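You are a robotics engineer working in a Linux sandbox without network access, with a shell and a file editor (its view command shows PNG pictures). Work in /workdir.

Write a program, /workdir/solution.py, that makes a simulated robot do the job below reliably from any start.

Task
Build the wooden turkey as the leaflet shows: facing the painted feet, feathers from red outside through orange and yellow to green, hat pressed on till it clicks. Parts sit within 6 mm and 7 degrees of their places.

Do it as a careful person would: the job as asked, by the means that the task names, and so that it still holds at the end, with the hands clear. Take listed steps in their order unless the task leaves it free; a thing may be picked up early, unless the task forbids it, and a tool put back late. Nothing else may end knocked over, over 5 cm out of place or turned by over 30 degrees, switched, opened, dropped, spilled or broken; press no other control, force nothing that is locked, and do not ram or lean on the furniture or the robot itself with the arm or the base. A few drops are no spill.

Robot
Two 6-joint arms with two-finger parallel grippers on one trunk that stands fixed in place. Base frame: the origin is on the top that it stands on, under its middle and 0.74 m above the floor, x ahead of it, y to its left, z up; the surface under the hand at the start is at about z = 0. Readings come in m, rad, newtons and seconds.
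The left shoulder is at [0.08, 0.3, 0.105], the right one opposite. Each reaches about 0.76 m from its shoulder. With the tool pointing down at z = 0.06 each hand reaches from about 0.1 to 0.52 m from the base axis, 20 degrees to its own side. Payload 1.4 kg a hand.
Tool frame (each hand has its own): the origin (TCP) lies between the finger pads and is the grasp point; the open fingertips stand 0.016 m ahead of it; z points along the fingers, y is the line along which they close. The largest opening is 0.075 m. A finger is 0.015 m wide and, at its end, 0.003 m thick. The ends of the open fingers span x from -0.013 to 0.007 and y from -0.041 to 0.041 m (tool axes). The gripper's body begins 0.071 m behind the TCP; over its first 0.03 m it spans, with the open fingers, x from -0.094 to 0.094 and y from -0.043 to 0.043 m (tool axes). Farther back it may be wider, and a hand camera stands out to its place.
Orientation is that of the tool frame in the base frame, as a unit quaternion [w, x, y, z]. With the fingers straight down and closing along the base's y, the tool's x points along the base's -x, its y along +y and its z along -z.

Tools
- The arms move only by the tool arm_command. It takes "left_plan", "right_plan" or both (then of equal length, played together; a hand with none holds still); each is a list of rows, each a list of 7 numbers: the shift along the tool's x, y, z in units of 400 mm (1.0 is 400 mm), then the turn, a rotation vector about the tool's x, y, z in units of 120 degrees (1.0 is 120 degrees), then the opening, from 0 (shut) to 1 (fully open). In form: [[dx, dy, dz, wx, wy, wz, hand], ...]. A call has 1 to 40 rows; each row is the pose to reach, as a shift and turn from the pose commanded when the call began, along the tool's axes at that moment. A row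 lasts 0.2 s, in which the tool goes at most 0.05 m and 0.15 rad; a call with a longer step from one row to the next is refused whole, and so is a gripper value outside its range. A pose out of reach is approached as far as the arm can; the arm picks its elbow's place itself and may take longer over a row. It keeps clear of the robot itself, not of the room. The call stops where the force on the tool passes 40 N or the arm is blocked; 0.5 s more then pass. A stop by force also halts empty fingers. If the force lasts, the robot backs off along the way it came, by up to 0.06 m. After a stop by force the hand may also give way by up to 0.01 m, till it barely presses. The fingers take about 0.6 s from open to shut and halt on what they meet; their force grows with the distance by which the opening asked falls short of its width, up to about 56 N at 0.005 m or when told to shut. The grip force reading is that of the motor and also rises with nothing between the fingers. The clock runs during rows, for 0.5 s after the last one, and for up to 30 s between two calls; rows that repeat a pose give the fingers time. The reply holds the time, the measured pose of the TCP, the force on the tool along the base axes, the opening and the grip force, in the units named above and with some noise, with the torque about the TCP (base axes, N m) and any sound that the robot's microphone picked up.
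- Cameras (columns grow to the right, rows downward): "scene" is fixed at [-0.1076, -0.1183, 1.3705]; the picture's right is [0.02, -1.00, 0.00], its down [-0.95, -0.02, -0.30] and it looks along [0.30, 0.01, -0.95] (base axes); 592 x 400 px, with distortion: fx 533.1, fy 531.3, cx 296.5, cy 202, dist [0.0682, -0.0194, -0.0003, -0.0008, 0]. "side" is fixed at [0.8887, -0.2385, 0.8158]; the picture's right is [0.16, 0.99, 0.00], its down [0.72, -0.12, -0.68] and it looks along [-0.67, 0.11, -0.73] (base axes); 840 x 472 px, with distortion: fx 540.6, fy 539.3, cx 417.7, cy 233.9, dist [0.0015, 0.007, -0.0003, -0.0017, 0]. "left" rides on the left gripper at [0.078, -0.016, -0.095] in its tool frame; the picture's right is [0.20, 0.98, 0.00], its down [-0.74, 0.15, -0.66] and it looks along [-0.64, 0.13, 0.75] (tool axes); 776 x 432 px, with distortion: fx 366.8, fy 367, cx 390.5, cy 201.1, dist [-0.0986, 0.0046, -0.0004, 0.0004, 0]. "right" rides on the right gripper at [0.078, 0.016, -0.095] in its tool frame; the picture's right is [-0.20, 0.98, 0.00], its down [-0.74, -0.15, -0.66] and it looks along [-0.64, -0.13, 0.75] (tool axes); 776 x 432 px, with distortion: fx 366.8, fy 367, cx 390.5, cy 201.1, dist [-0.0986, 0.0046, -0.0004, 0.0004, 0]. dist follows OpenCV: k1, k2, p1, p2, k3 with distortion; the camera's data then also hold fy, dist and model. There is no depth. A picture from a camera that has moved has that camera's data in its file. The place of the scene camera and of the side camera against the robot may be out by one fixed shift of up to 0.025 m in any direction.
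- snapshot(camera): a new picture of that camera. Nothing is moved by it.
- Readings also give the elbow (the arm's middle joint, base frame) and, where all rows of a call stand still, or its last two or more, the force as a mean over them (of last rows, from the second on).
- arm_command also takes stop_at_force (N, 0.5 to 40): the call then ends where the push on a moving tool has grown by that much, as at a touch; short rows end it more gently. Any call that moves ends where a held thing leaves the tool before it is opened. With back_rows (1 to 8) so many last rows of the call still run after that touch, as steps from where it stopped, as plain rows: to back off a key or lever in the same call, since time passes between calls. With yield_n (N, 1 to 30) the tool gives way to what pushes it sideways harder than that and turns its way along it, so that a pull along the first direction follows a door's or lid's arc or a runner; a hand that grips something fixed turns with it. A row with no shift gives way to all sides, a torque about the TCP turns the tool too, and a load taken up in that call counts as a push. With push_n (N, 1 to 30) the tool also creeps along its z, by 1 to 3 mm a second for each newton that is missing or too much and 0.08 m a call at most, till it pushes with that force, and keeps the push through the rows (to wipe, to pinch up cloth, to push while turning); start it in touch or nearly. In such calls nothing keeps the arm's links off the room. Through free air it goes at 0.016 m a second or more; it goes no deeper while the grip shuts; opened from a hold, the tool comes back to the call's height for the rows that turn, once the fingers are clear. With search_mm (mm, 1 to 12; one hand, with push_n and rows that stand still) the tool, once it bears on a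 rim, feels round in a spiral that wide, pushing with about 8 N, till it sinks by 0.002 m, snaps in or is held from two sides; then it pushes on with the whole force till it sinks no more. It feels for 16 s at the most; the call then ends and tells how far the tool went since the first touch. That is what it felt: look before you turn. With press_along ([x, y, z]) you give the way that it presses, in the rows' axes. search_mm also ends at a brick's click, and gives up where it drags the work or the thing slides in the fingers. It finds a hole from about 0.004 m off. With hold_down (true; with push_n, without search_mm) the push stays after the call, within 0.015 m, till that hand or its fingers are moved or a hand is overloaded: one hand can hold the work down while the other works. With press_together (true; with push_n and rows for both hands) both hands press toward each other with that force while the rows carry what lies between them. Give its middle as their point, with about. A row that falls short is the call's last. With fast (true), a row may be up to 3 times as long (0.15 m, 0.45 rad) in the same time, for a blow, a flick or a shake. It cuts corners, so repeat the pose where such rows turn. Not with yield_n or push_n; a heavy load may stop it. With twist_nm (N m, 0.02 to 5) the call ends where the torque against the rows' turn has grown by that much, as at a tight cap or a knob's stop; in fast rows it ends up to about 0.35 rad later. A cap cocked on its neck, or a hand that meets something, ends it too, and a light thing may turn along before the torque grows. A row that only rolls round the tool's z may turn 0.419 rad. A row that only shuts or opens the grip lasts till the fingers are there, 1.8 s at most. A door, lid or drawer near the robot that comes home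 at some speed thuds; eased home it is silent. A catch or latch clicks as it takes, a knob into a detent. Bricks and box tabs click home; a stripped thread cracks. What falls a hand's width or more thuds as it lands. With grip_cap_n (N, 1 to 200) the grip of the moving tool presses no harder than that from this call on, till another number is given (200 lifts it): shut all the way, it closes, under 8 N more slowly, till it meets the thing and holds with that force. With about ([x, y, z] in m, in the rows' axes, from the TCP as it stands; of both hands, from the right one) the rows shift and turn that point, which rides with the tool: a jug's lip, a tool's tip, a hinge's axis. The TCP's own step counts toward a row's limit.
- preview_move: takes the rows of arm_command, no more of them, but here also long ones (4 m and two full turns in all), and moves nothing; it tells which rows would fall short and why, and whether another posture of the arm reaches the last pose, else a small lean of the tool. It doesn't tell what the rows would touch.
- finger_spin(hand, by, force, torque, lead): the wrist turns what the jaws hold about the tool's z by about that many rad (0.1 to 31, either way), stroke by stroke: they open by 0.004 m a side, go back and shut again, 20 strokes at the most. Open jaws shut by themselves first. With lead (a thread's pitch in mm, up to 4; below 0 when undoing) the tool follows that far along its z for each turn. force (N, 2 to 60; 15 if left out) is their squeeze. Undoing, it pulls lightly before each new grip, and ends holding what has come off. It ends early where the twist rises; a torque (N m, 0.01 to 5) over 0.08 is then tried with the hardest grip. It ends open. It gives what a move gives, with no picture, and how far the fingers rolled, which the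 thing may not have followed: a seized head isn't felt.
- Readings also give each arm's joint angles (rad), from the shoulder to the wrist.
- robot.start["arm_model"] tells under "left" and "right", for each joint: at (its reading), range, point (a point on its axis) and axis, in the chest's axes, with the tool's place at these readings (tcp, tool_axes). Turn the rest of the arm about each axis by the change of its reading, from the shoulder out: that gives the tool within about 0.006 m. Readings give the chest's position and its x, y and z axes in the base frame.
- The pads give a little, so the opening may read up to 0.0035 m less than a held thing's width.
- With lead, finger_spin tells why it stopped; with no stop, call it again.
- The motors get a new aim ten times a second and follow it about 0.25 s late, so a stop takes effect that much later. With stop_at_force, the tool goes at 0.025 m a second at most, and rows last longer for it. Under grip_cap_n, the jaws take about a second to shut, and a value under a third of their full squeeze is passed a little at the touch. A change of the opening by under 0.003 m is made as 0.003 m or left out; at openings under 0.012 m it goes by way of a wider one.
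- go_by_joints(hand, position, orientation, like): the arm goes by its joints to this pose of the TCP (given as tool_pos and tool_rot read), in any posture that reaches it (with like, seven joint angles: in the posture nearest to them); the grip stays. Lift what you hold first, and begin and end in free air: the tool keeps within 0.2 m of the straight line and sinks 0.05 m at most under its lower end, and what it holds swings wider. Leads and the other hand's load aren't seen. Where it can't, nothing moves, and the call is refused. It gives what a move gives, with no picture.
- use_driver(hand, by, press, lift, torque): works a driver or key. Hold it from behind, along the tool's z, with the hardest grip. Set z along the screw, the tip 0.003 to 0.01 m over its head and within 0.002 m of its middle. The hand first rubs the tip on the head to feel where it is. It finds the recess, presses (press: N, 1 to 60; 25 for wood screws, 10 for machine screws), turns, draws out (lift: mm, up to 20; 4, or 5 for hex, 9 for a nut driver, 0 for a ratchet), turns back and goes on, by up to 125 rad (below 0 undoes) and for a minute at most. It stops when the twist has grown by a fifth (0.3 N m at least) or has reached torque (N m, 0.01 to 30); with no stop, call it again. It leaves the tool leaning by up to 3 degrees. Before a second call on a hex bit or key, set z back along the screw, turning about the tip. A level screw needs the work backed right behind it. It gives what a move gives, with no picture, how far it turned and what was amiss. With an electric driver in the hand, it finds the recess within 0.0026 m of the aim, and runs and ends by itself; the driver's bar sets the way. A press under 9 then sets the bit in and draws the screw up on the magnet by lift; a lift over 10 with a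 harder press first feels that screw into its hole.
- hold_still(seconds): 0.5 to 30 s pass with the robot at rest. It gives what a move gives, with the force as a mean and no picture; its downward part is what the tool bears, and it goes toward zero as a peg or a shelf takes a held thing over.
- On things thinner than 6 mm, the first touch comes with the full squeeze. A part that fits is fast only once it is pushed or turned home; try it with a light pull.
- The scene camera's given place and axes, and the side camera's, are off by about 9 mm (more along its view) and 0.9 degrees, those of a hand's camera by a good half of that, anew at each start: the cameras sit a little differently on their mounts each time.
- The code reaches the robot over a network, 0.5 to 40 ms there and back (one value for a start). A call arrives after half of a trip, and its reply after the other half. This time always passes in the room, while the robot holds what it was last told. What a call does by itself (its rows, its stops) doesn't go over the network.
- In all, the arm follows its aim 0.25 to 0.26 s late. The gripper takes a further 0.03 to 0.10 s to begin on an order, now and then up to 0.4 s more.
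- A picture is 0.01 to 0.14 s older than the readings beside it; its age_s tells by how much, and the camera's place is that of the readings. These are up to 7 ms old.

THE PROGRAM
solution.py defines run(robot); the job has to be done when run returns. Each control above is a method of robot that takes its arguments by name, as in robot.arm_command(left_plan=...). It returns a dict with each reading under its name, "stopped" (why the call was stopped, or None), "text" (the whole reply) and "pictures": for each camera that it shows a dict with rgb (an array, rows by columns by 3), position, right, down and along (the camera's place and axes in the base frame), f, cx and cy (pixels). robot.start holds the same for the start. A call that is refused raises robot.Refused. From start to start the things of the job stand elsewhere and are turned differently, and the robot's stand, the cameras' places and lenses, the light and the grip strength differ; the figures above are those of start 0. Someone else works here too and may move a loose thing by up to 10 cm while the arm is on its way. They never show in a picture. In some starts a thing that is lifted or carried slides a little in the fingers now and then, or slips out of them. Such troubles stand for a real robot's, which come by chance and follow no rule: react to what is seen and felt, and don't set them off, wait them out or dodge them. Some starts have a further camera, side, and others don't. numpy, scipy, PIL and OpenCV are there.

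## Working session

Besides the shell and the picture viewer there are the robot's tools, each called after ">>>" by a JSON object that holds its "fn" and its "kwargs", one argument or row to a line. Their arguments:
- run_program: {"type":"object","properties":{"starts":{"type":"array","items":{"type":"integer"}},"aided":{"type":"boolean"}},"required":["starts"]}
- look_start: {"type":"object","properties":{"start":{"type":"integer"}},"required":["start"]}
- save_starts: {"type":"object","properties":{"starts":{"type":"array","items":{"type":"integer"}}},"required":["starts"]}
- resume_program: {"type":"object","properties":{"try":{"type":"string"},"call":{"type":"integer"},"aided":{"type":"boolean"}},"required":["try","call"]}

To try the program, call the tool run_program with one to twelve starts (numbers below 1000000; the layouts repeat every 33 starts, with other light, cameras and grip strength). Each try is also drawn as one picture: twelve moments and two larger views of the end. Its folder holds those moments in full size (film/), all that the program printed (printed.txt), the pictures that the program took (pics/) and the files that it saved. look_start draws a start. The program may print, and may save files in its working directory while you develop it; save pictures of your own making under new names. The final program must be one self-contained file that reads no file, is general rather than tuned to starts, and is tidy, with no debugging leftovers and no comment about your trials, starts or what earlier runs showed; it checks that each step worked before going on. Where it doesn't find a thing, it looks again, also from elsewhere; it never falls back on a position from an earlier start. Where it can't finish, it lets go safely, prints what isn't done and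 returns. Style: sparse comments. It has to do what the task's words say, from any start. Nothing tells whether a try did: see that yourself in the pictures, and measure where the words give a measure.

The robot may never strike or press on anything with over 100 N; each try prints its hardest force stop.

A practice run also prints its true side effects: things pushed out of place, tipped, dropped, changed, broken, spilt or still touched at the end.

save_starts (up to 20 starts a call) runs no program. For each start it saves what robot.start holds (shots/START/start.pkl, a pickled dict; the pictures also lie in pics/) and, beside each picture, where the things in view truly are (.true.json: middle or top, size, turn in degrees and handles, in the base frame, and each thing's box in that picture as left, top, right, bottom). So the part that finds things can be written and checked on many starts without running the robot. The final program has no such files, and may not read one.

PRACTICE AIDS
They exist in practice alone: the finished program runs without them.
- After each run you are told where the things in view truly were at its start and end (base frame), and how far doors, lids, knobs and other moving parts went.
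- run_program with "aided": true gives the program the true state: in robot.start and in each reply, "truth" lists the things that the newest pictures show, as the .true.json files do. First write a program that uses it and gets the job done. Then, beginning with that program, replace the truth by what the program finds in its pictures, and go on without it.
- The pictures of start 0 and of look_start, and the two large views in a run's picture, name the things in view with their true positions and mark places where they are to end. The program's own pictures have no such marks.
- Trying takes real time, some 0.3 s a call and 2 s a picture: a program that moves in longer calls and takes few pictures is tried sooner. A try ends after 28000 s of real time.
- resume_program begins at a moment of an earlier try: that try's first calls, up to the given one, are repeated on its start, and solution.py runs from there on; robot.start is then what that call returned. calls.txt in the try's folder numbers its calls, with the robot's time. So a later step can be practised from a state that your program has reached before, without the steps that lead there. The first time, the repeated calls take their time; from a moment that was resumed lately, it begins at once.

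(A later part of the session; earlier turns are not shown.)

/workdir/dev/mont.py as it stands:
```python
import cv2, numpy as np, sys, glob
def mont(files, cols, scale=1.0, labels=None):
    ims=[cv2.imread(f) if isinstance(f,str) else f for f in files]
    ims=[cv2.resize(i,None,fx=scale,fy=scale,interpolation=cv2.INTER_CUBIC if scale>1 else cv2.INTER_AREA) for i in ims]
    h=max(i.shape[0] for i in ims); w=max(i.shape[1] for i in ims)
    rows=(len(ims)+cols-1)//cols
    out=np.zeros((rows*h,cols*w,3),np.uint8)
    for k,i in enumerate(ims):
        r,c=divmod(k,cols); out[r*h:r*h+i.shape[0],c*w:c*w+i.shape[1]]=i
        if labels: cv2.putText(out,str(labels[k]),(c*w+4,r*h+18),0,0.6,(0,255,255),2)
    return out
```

```bash
cd /workdir; cat > src/a_base.py <<'E'
import math

import cv2
import numpy as np
from scipy.spatial.transform import Rotation

X, Y, Z = np.eye(3)
HANDS = ("left", "right")
rad = math.radians


# ---------------------------------------------------------------- rigid motions

def unit(v):
    v = np.asarray(v, float)
    return v / (np.linalg.norm(v, axis=-1, keepdims=True) + 1e-12)


def rot(w):
    return cv2.Rodrigues(np.asarray(w, float))[0]


def rotvec(R):
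    return Rotation.from_matrix(R).as_rotvec()


def pose(p=(0, 0, 0), R=None):
    T = np.eye(4)
    T[:3, 3] = p
    if R is not None:
        T[:3, :3] = R
    return T


def turn(axis, angle):
    return pose(R=rot(np.asarray(axis) * angle))


def inv(T):
    out = np.zeros_like(T)
    Rt = np.swapaxes(T[..., :3, :3], -1, -2)
    out[..., :3, :3] = Rt
    out[..., :3, 3] = -(Rt @ T[..., :3, 3:])[..., 0]
    out[..., 3, 3] = 1
    return out


def apply(T, p):
    return np.asarray(p) @ T[:3, :3].T + T[:3, 3]


def step(v):
    """Pose from a shift and a rotation vector."""
    return pose(v[:3], rot(v[3:]))


def unstep(T):
    return np.concatenate([T[:3, 3], rotvec(T[:3, :3])])


def gap(A, B):
    """Distance and angle between two poses."""
    c = (np.trace(A[:3, :3].T @ B[:3, :3]) - 1) / 2
    return float(np.linalg.norm(A[:3, 3] - B[:3, 3])), math.acos(min(1.0, max(-1.0, c)))


def blend(A, B, s):
    d = rotvec(A[:3, :3].T @ B[:3, :3])
    return pose(A[:3, 3] + s * (B[:3, 3] - A[:3, 3]), A[:3, :3] @ rot(d * s))


def shifted(T, d):
    out = T.copy()
    out[..., :3, 3] += d
    return out


def frame(p, z, y):
    """Pose at p with the given z axis and its y axis as near to y as can be."""
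    z = unit(z)
    x = unit(np.cross(y, z))
    return pose(p, np.column_stack([x, np.cross(z, x), z]))


def skew(v):
    S = np.zeros(v.shape[:-1] + (3, 3))
    S[..., 0, 1], S[..., 0, 2], S[..., 1, 2] = -v[..., 2], v[..., 1], -v[..., 0]
    return S - np.swapaxes(S, -1, -2)


# ---------------------------------------------------------------- arm kinematics

FOOT = {"left": np.array([0.06, 0.3, 0.105]), "right": np.array([0.06, -0.3, 0.105])}
LINKS = np.array([[0, 0, 0], [0.02, 0, 0], [0, 0, 0.264], [-0.06, 0, 0.245], [0, 0, 0.074], [0, 0, 0]])
AXES = (2, 1, 1, 1, 0, 2)
TCP = np.array([0.044, 0, 0.1663])
FOREARM = math.hypot(0.06, 0.245)
CRANK = math.atan2(0.06, 0.245)
Q_LOW = np.array([-2.55, -1.535, 0.035, -1.535, -1.535, -2.059])
Q_HIGH = np.array([2.55, 2.059, 3.054, 1.535, 1.535, 2.059])
Q_SIGN = {"left": np.array([-1, 1, 1, 1, -1, -1]), "right": np.ones(6)}
Q_ZERO = np.array([0, 0, 0, 0, math.pi / 2, 0])
CAMERA_AT = {"left": np.array([0.078, -0.016, -0.095]), "right": np.array([0.078, 0.016, -0.095])}


def joints_of(hand, reading):
    return (np.delete(np.asarray(reading, float), 2) - Q_ZERO) * Q_SIGN[hand]


def link_frames(hand, q):
    """Frames of the six links and the tool, for joint angles of shape (..., 6)."""
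    q = np.asarray(q, float)
    out = np.zeros(q.shape[:-1] + (7, 4, 4))
    T = np.broadcast_to(pose(FOOT[hand]), q.shape[:-1] + (4, 4))
    for i, a in enumerate(AXES):
        L = np.zeros(q.shape[:-1] + (4, 4))
        b, c = (a + 1) % 3, (a + 2) % 3
        co, si = np.cos(q[..., i]), np.sin(q[..., i])
        L[..., a, a] = L[..., 3, 3] = 1
        L[..., b, b] = L[..., c, c] = co
        L[..., c, b], L[..., b, c] = si, -si
        L[..., :3, 3] = LINKS[i]
        T = T @ L
        out[..., i, :, :] = T
    out[..., 6, :, :] = T @ pose(TCP)
    return out


def forward(hand, q):
    return link_frames(hand, q)[..., 6, :, :]


def inverse(hand, T):
    """Joint angles for tool poses (..., 4, 4), and their room to the joints' ends (below 0: out of reach)."""
    R = T[..., :3, :3]
    w = T[..., :3, 3] - R @ TCP - FOOT[hand]
    q0 = np.arctan2(w[..., 1], w[..., 0])
    c, s = np.cos(q0), np.sin(q0)
    zr, zn = R[..., 0, 2] * c + R[..., 1, 2] * s, -R[..., 0, 2] * s + R[..., 1, 2] * c
    pitch = np.arctan2(zr, R[..., 2, 2])
    pitch = np.where(pitch < -1.0, pitch + 2 * math.pi, pitch)
    q4 = -np.arcsin(np.clip(zn, -1, 1))
    across = np.stack([np.cos(pitch) * c, np.cos(pitch) * s, -np.sin(pitch)], -1)
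    q5 = np.arctan2(-(R[..., :, 1] * across).sum(-1), (R[..., :, 0] * across).sum(-1))
    r = np.hypot(w[..., 0], w[..., 1]) - LINKS[1, 0] - LINKS[4, 2] * np.sin(pitch)
    h = w[..., 2] - LINKS[4, 2] * np.cos(pitch)
    upper = LINKS[2, 2]
    ce = (r * r + h * h - upper ** 2 - FOREARM ** 2) / (2 * upper * FOREARM)
    bend = np.arccos(np.clip(ce, -1, 1))
    q1 = np.arctan2(r, h) - np.arctan2(FOREARM * np.sin(bend), upper + FOREARM * np.cos(bend))
    q2 = bend + CRANK
    q = np.stack([q0, q1, q2, pitch - q1 - q2, q4, q5], -1)
    room = np.minimum(q - Q_LOW, Q_HIGH - q).min(-1)
    room = np.minimum(room, np.where(ce > 1, 1 - ce - 0.2, 0.5 * (bend - 0.4)))
    return q, np.minimum(room, 4 * (np.hypot(w[..., 0], w[..., 1]) - 0.06))
E
cat > dev/t1.py <<'E'
import sys; sys.path.insert(0,'/workdir/src')
from a_base import *
import pickle
np.set_printoptions(precision=4,suppress=True,linewidth=150)
for s in [0,12,40]:
  st=pickle.load(open(f'shots/{s}/start.pkl','rb'))
  for h in HANDS:
    q=joints_of(h,st[h+'_joint angles']); T=forward(h,q)
    Tr=pose(st[h+'_tool_pos'],Rotation.from_quat(st[h+'_tool_rot'],scalar_first=True).as_matrix())
    p=st['pictures'][h]; C=pose(p['position'],np.column_stack([p['right'],p['down'],p['along']]))
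    print(h,gap(T,Tr),inverse(h,T)[0]-q,inverse(h,T)[1], unstep(inv(Tr)@C))
q=np.random.uniform(Q_LOW,Q_HIGH,(10000,6)); T=forward('left',q); q2,room=inverse('left',T)
print((room>0).mean(), np.abs(forward('left',q2)-T).max((1,2))[room>0].max())
E
python3 dev/t1.py
```

```text
left (0.0004169131016402516, 0.001652025428747204) [ 0. -0.  0. -0.  0.  0.] 0.11400000000000055 [ 0.0783 -0.0169 -0.0961 -0.5984 -0.4892  1.3043]
right (0.0005496114161851255, 0.001652025428747204) [ 0. -0.  0. -0.  0.  0.] 0.18400000000000039 [ 0.0794  0.0158 -0.0943 -0.5156 -0.6336  1.6891]
left (0.0005169827310122799, 0.0013410737048953996) [ 0. -0.  0. -0.  0.  0.] 0.1530000000000007 [ 0.0781 -0.0165 -0.0953 -0.5974 -0.4904  1.3023]
right (0.0002099432798016241, 0.001409325613145603) [-0. -0.  0. -0.  0.  0.] 0.20700000000000007 [ 0.0784  0.0151 -0.0948 -0.5155 -0.634   1.6875]
left (0.0004845896057227492, 0.0021660698625680644) [ 0. -0.  0. -0.  0.  0.] 0.20700000000000007 [ 0.0783 -0.0169 -0.0957 -0.5995 -0.4879  1.3043]
right (0.0003599447081152494, 0.002574005499432649) [ 0.  0.  0. -0.  0.  0.] 0.11100000000000021 [ 0.0803  0.0163 -0.0935 -0.5142 -0.6313  1.6894]
0.6168 4.218847493575595e-15
```

```bash
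cd /workdir; cat > dev/ex.py <<'E'
"""exploration helpers (dev only)"""
import sys; sys.path.insert(0,'/workdir/src')
from a_base import *
import pickle
CAM={'left':step(np.array([0.078,-0.016,-0.095,-0.598,-0.489,1.304])),'right':step(np.array([0.078,0.016,-0.095,-0.5155,-0.634,1.689]))}
def spheres(hand,q):
    F=link_frames(hand,q); out=[];r=[]
    def add(i,p,rr): out.append(F[...,i,:3,:3]@np.array(p,float)+F[...,i,:3,3]); r.append(rr)
    for z in (0.1,0.18,0.264): add(1,[0,0,z],0.05)
    for z in (0.06,0.12,0.18,0.245): add(2,[-0.06,0,z],0.045)
    add(3,[-0.04,0,0.074],0.045); add(4,[0,0,0],0.045); add(5,[0,0,0.05],0.04)
    for y in (-1,1):
        add(6,[0,y*0.042,0.008],0.012); add(6,[-0.01,y*0.047,-0.02],0.02); add(6,[-0.03,y*0.05,-0.055],0.03); add(6,[-0.065,y*0.03,-0.08],0.03)
    add(6,CAMERA_AT[hand],0.025); add(6,[0.03,0,-0.11],0.025)
    return np.stack(out,-2),np.array(r)
def boxes(truth):
    B=[]
    for t in truth:
        s=np.array(t['size'])/2; c=np.array(t['centre'])
        if t['tilt']>30: s=np.array([0.055,0.055,0.025])
        B.append((pose(c,rot(Z*rad(t['yaw']))),s))
    B.append((pose([0,0,-0.5]),np.array([2,2,0.5])))
    B.append((pose([-0.1,0,0.3]),np.array([0.1,0.06,0.6])))
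    return B
def clear(hand,q,B):
    P,r=spheres(hand,q); d=np.full(P.shape[:-2],1.0)
    for T,s in B:
        e=np.abs(apply(inv(T),P))-s
        d=np.minimum(d,(np.linalg.norm(np.maximum(e,0),axis=-1)+np.minimum(e.max(-1),0)-r).min(-1))
    return d
def line(a,b): 
    n=int(np.abs(a-b).max()/0.03)+2
    return a+np.linspace(0,1,n)[:,None]*(b-a)
rng=np.random.default_rng(0)
def plan(hand,a,b,B,m=0.02):
    m=min(m,clear(hand,a,B)-0.003,clear(hand,b,B)-0.003)
    ok=lambda u,v: clear(hand,line(u,v),B).min()>m
    if ok(a,b): return [a,b]
    for k in range(1500):
        s=0.2+k/1500
        u=np.clip(a+rng.normal(size=6)*s,Q_LOW+.05,Q_HIGH-.05); v=np.clip(b+rng.normal(size=6)*s,Q_LOW+.05,Q_HIGH-.05)
        u[0]=a[0];v[0]=b[0]
        if ok(a,u) and ok(v,b) and ok(u,v): return [a,u,v,b]
class Ex:
    def __init__(s,robot):
        s.robot=robot; s.last=robot.start; s.shots=[]; s.cmd={}
        s.truth=robot.start['truth']; s.B=boxes(s.truth)
        if not any('leaf' in t['name'] for t in s.truth): s.B.append((pose([0.66,-0.15,0.13]),np.array([0.15,0.3,0.14])))
        for h in HANDS:
            T=forward(h,s.q(h)); s.last=robot.go_by_joints(hand=h,position=T[:3,3].tolist(),orientation=Rotation.from_matrix(T[:3,:3]).as_quat(scalar_first=True).tolist()); s.cmd[h]=T
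        s.open={'left':1,'right':1}
    def q(s,h): return joints_of(h,s.last[h+'_joint angles'])
    def thing(s,n,k=0): return [t for t in s.truth if n in t['name']][k]
    def rows(s,h,Ts,**kw):
        for i in range(0,len(Ts),40):
            R=[]
            for T in Ts[i:i+40]:
                v=unstep(inv(s.cmd[h])@T); R.append([*(v[:3]/0.4),*(v[3:]/rad(120)),s.open[h]])
            s.last=s.robot.arm_command(**{h+'_plan':np.array(R).tolist()},**kw); s.cmd[h]=T
            if s.last['stopped']: print('STOP',s.last['stopped'])
    def go(s,h,q):
        o='left' if h=='right' else 'right'
        P,r=spheres(o,s.q(o)); B=s.B+[(pose(p),np.ones(3)*x*0.9) for p,x in zip(P,r)]
        p=plan(h,inverse(h,s.cmd[h])[0],q,B)
        if p is None: print('no path'); return False
        Ts=[]; last=s.cmd[h]
        Q=np.concatenate([u+np.linspace(0,1,300)[:,None]*(v-u) for u,v in zip(p,p[1:])])
        for T in forward(h,Q):
            d,a=gap(last,T)
            if d>0.04 or a>0.13: Ts.append(T); last=T
        Ts+=[T]*5
        s.rows(h,Ts); return True
    def snap(s,c,tag):
        p=s.robot.snapshot(camera=c)['pictures'][c]
        s.shots.append(dict(tag=tag,cam=c,pic=p,q={h:s.q(h) for h in HANDS},cmd=dict(s.cmd),last={k:v for k,v in s.last.items() if k!='pictures'}))
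        cv2.imwrite(f's{len(s.shots)-1:02d}_{tag}.png',p['rgb'][...,::-1])
    def view(s,h,target,az,el,dist,tag,tol=20):
        n=6000
        a=rad(az)+rng.uniform(-1,1,n)*rad(tol)/max(0.2,math.cos(rad(el))); e=rad(el)+rng.uniform(-1,1,n)*rad(tol)*0.6
        d=np.stack([np.cos(a)*np.cos(e),np.sin(a)*np.cos(e),np.sin(e)],-1)
        D=dist*rng.uniform(0.95,1.3,n); 
        ray=unit(np.stack([rng.uniform(-0.15,0.15,n),rng.uniform(-0.3,-0.1,n),np.ones(n)],-1))
        def basis(z,y): x=unit(np.cross(y,z)); return np.stack([x,np.cross(z,x),z],-1)
        Rw=basis(-d,rng.normal(size=(n,3))); Rc=basis(ray,np.broadcast_to(Y,(n,3)))
        C=np.tile(np.eye(4),(n,1,1)); C[:,:3,:3]=Rw@np.swapaxes(Rc,1,2); C[:,:3,3]=np.array(target)+d*D[:,None]
        q,room=inverse(h,C@inv(CAM[h])); ok=room>0.06
        if ok.any(): ok[ok]=clear(h,q[ok],s.B)>0.018
        if not ok.any(): print('no view',tag,az,el); return
        d0=np.array([math.cos(rad(az))*math.cos(rad(el)),math.sin(rad(az))*math.cos(rad(el)),math.sin(rad(el))])
        cost=np.linalg.norm(d-d0,axis=1)+D/dist; cost[~ok]=99
        if s.go(h,q[cost.argmin()]): s.snap(h,tag)
    def save(s): pickle.dump(dict(shots=s.shots,truth=s.truth),open('shots.pkl','wb'))
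E
cat > solution.py <<'E'
import sys; sys.path.insert(0,'/workdir/dev')
from ex import *
def run(robot):
    e=Ex(robot)
    def around(h,name,dist,dz=0,k=0,els=(15,45),top=True,azs=(0,90,180,270)):
        t=e.thing(name,k); c=np.array(t['centre'])+[0,0,dz]
        if top: e.view(h,c,180,85,dist,name)
        for el in els:
            for az in azs: e.view(h,c,t['yaw']+az,el,dist,name)
    if e.thing('body')['tilt']>30:
        around('right','body',0.17,els=(35,))
        around('right','head',0.14,els=(35,))
        around('right','stand',0.24,els=(45,))
    else:
        around('right','tail',0.19,0.02)
        around('right','wing',0.15,els=(35,))
        around('right','body',0.18,els=(30,))
        around('right','head',0.15,els=(30,))
        around('right','parts holder',0.3,els=())
        e.go('right',np.array([-0.8,-0.3,1.7,1.2,0,0]))
        around('left','hat',0.14,els=(30,))
        around('left','orange',0.2,els=(20,),k=1)
        around('left','feather holder',0.3,els=(40,))
    e.save()
E
```

```text
(no output)
```

>>> {"fn": "run_program", "kwargs": {
  "starts": [16,4],
  "aided": true
}}

```text
start 16: the program ran to its end; ended at 168 s after 59 calls; force stops 0; side effects: none; picture: runs/005_start16/film.png
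truly, at the start (base frame, m): turkey stand middle [0.236, -0.114, 0.013], turned -32.0 degrees; tail block middle [0.445, -0.331, 0.069], turned -90.0 degrees; turkey body middle [0.419, -0.551, 0.053], turned -67.0 degrees; turkey wing middle [0.295, -0.316, 0.032], turned 90.0 degrees; turkey wing middle [0.295, -0.425, 0.032], turned -90.0 degrees; turkey head middle [0.448, -0.113, 0.009], turned 88.0 degrees; red feather middle [0.34, 0.242, 0.076], turned -83.0 degrees; orange feather middle [0.42, 0.333, 0.076], turned -83.0 degrees; yellow feather middle [0.441, 0.17, 0.076], turned -83.0 degrees; green feather middle [0.334, 0.295, 0.076], turned -83.0 degrees; yellow feather middle [0.426, 0.279, 0.076], turned -83.0 degrees; orange feather middle [0.346, 0.188, 0.076], turned -83.0 degrees; red feather middle [0.432, 0.225, 0.076], turned -83.0 degrees; turkey hat middle [0.234, 0.062, 0.015], turned -68.0 degrees; feather holder middle [0.382, 0.247, 0.011], turned -83.0 degrees; parts holder middle [0.37, -0.37, 0.013], turned -90.0 degrees
truly, at the end (base frame, m): turkey stand middle [0.236, -0.114, 0.013], turned -32.0 degrees; tail block middle [0.445, -0.331, 0.069], turned -90.0 degrees; turkey body middle [0.419, -0.551, 0.053], turned -67.0 degrees; turkey wing middle [0.295, -0.316, 0.032], turned 90.0 degrees; turkey wing middle [0.295, -0.425, 0.032], turned -90.0 degrees; turkey head middle [0.448, -0.113, 0.009], turned 88.0 degrees; red feather middle [0.34, 0.242, 0.076], turned -83.0 degrees; orange feather middle [0.42, 0.333, 0.076], turned -83.0 degrees; yellow feather middle [0.441, 0.17, 0.076], turned -83.0 degrees; green feather middle [0.334, 0.295, 0.076], turned -83.0 degrees; yellow feather middle [0.426, 0.279, 0.076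], turned -83.0 degrees; orange feather middle [0.346, 0.188, 0.076], turned -83.0 degrees; red feather middle [0.432, 0.225, 0.076], turned -83.0 degrees; turkey hat middle [0.234, 0.062, 0.015], turned -68.0 degrees; feather holder middle [0.382, 0.247, 0.011], turned -83.0 degrees; parts holder middle [0.37, -0.37, 0.013], turned -90.0 degrees
no view tail 0.0 15
no view tail 0.0 45
no view wing 360.0 35
no view body -67.0 30
no view body 23.0 30
no view head 88.0 30
no view head 268.0 30
no view head 358.0 30
no view hat -68.0 30
no view orange -83.0 20
no view orange 7.0 20
no view feather holder 7.0 40
STOP stopped in row 3 (left hand): the arm was blocked (forearm on something outside); the commanded pose is now the measured one

start 4: the program ran to its end; ended at 43 s after 22 calls; force stops 0; side effects: none; picture: runs/005_start4/film.png
truly, at the start (base frame, m): turkey stand middle [0.354, -0.206, 0.013], turned -15.0 degrees; tail block middle [0.459, -0.477, 0.069], turned -106.0 degrees; turkey body middle [0.181, -0.473, 0.018], turned -111.0 degrees; turkey wing middle [0.318, -0.422, 0.032], turned 74.0 degrees; turkey wing middle [0.289, -0.527, 0.032], turned -106.0 degrees; turkey head middle [0.361, -0.333, 0.013], turned 38.0 degrees; red feather middle [0.221, 0.167, 0.076], turned -106.0 degrees; orange feather middle [0.329, 0.221, 0.076], turned -106.0 degrees; yellow feather middle [0.286, 0.065, 0.076], turned -106.0 degrees; green feather middle [0.235, 0.219, 0.076], turned -106.0 degrees; yellow feather middle [0.315, 0.169, 0.076], turned -106.0 degrees; orange feather middle [0.207, 0.115, 0.076], turned -106.0 degrees; red feather middle [0.301, 0.117, 0.076], turned -106.0 degrees; turkey hat middle [0.462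, -0.061, 0.015], turned -97.0 degrees; feather holder middle [0.262, 0.155, 0.011], turned -106.0 degrees; parts holder middle [0.376, -0.495, 0.013], turned -106.0 degrees
truly, at the end (base frame, m): turkey stand middle [0.354, -0.206, 0.013], turned -15.0 degrees; tail block middle [0.459, -0.477, 0.069], turned -106.0 degrees; turkey body middle [0.181, -0.473, 0.018], turned -111.0 degrees; turkey wing middle [0.318, -0.422, 0.032], turned 74.0 degrees; turkey wing middle [0.289, -0.527, 0.032], turned -106.0 degrees; turkey head middle [0.361, -0.333, 0.013], turned 38.0 degrees; red feather middle [0.221, 0.167, 0.076], turned -106.0 degrees; orange feather middle [0.329, 0.221, 0.076], turned -106.0 degrees; yellow feather middle [0.286, 0.065, 0.076], turned -106.0 degrees; green feather middle [0.235, 0.219, 0.076], turned -106.0 degrees; yellow feather middle [0.315, 0.169, 0.076], turned -106.0 degrees; orange feather middle [0.207, 0.115, 0.076], turned -106.0 degrees; red feather middle [0.301, 0.117, 0.076], turned -106.0 degrees; turkey hat middle [0.462, -0.061, 0.015], turned -97.0 degrees; feather holder middle [0.262, 0.155, 0.011], turned -106.0 degrees; parts holder middle [0.376, -0.495, 0.013], turned -106.0 degrees
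no view head 180 85
no view head 38.0 35
no view head 128.0 35
no view head 218.0 35
no view head 308.0 35
```

```bash
cd /workdir; ls runs/005_start16/*.png runs/005_start4/*.png | tr '\n' ' '; python3 -c "
import sys,glob; sys.path.insert(0,'dev')
from mont import *
f=sorted(glob.glob('runs/005_start16/s[0-9]*.png'))
cv2.imwrite('dev/a.png',mont(f[:8],2,1.0,list(range(8))))
cv2.imwrite('dev/b.png',mont(f[8:16],2,1.0,list(range(8,16))))
cv2.imwrite('dev/c.png',mont(f[16:],2,1.0,list(range(16,40))))
f=sorted(glob.glob('runs/005_start4/s[0-9]*.png'))
cv2.imwrite('dev/d.png',mont(f,2,1.0,list(range(40))))
"
```

```text
runs/005_start16/film.png runs/005_start16/s00_tail.png runs/005_start16/s01_tail.png runs/005_start16/s02_tail.png runs/005_start16/s03_tail.png runs/005_start16/s04_tail.png runs/005_start16/s05_tail.png runs/005_start16/s06_tail.png runs/005_start16/s07_wing.png runs/005_start16/s08_wing.png runs/005_start16/s09_wing.png runs/005_start16/s10_wing.png runs/005_start16/s11_body.png runs/005_start16/s12_body.png runs/005_start16/s13_body.png runs/005_start16/s14_head.png runs/005_start16/s15_head.png runs/005_start16/s16_parts holder.png runs/005_start16/s17_hat.png runs/005_start16/s18_hat.png runs/005_start16/s19_hat.png runs/005_start16/s20_hat.png runs/005_start16/s21_orange.png runs/005_start16/s22_orange.png runs/005_start16/s23_orange.png runs/005_start16/s24_feather holder.png runs/005_start16/s25_feather holder.png runs/005_start16/s26_feather holder.png runs/005_start16/s27_feather holder.png runs/005_start4/film.png runs/005_start4/s00_body.png runs/005_start4/s01_body.png runs/005_start4/s02_body.png runs/005_start4/s03_body.png runs/005_start4/s04_body.png runs/005_start4/s05_stand.png runs/005_start4/s06_stand.png runs/005_start4/s07_stand.png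 runs/005_start4/s08_stand.png runs/005_start4/s09_stand.png 
```

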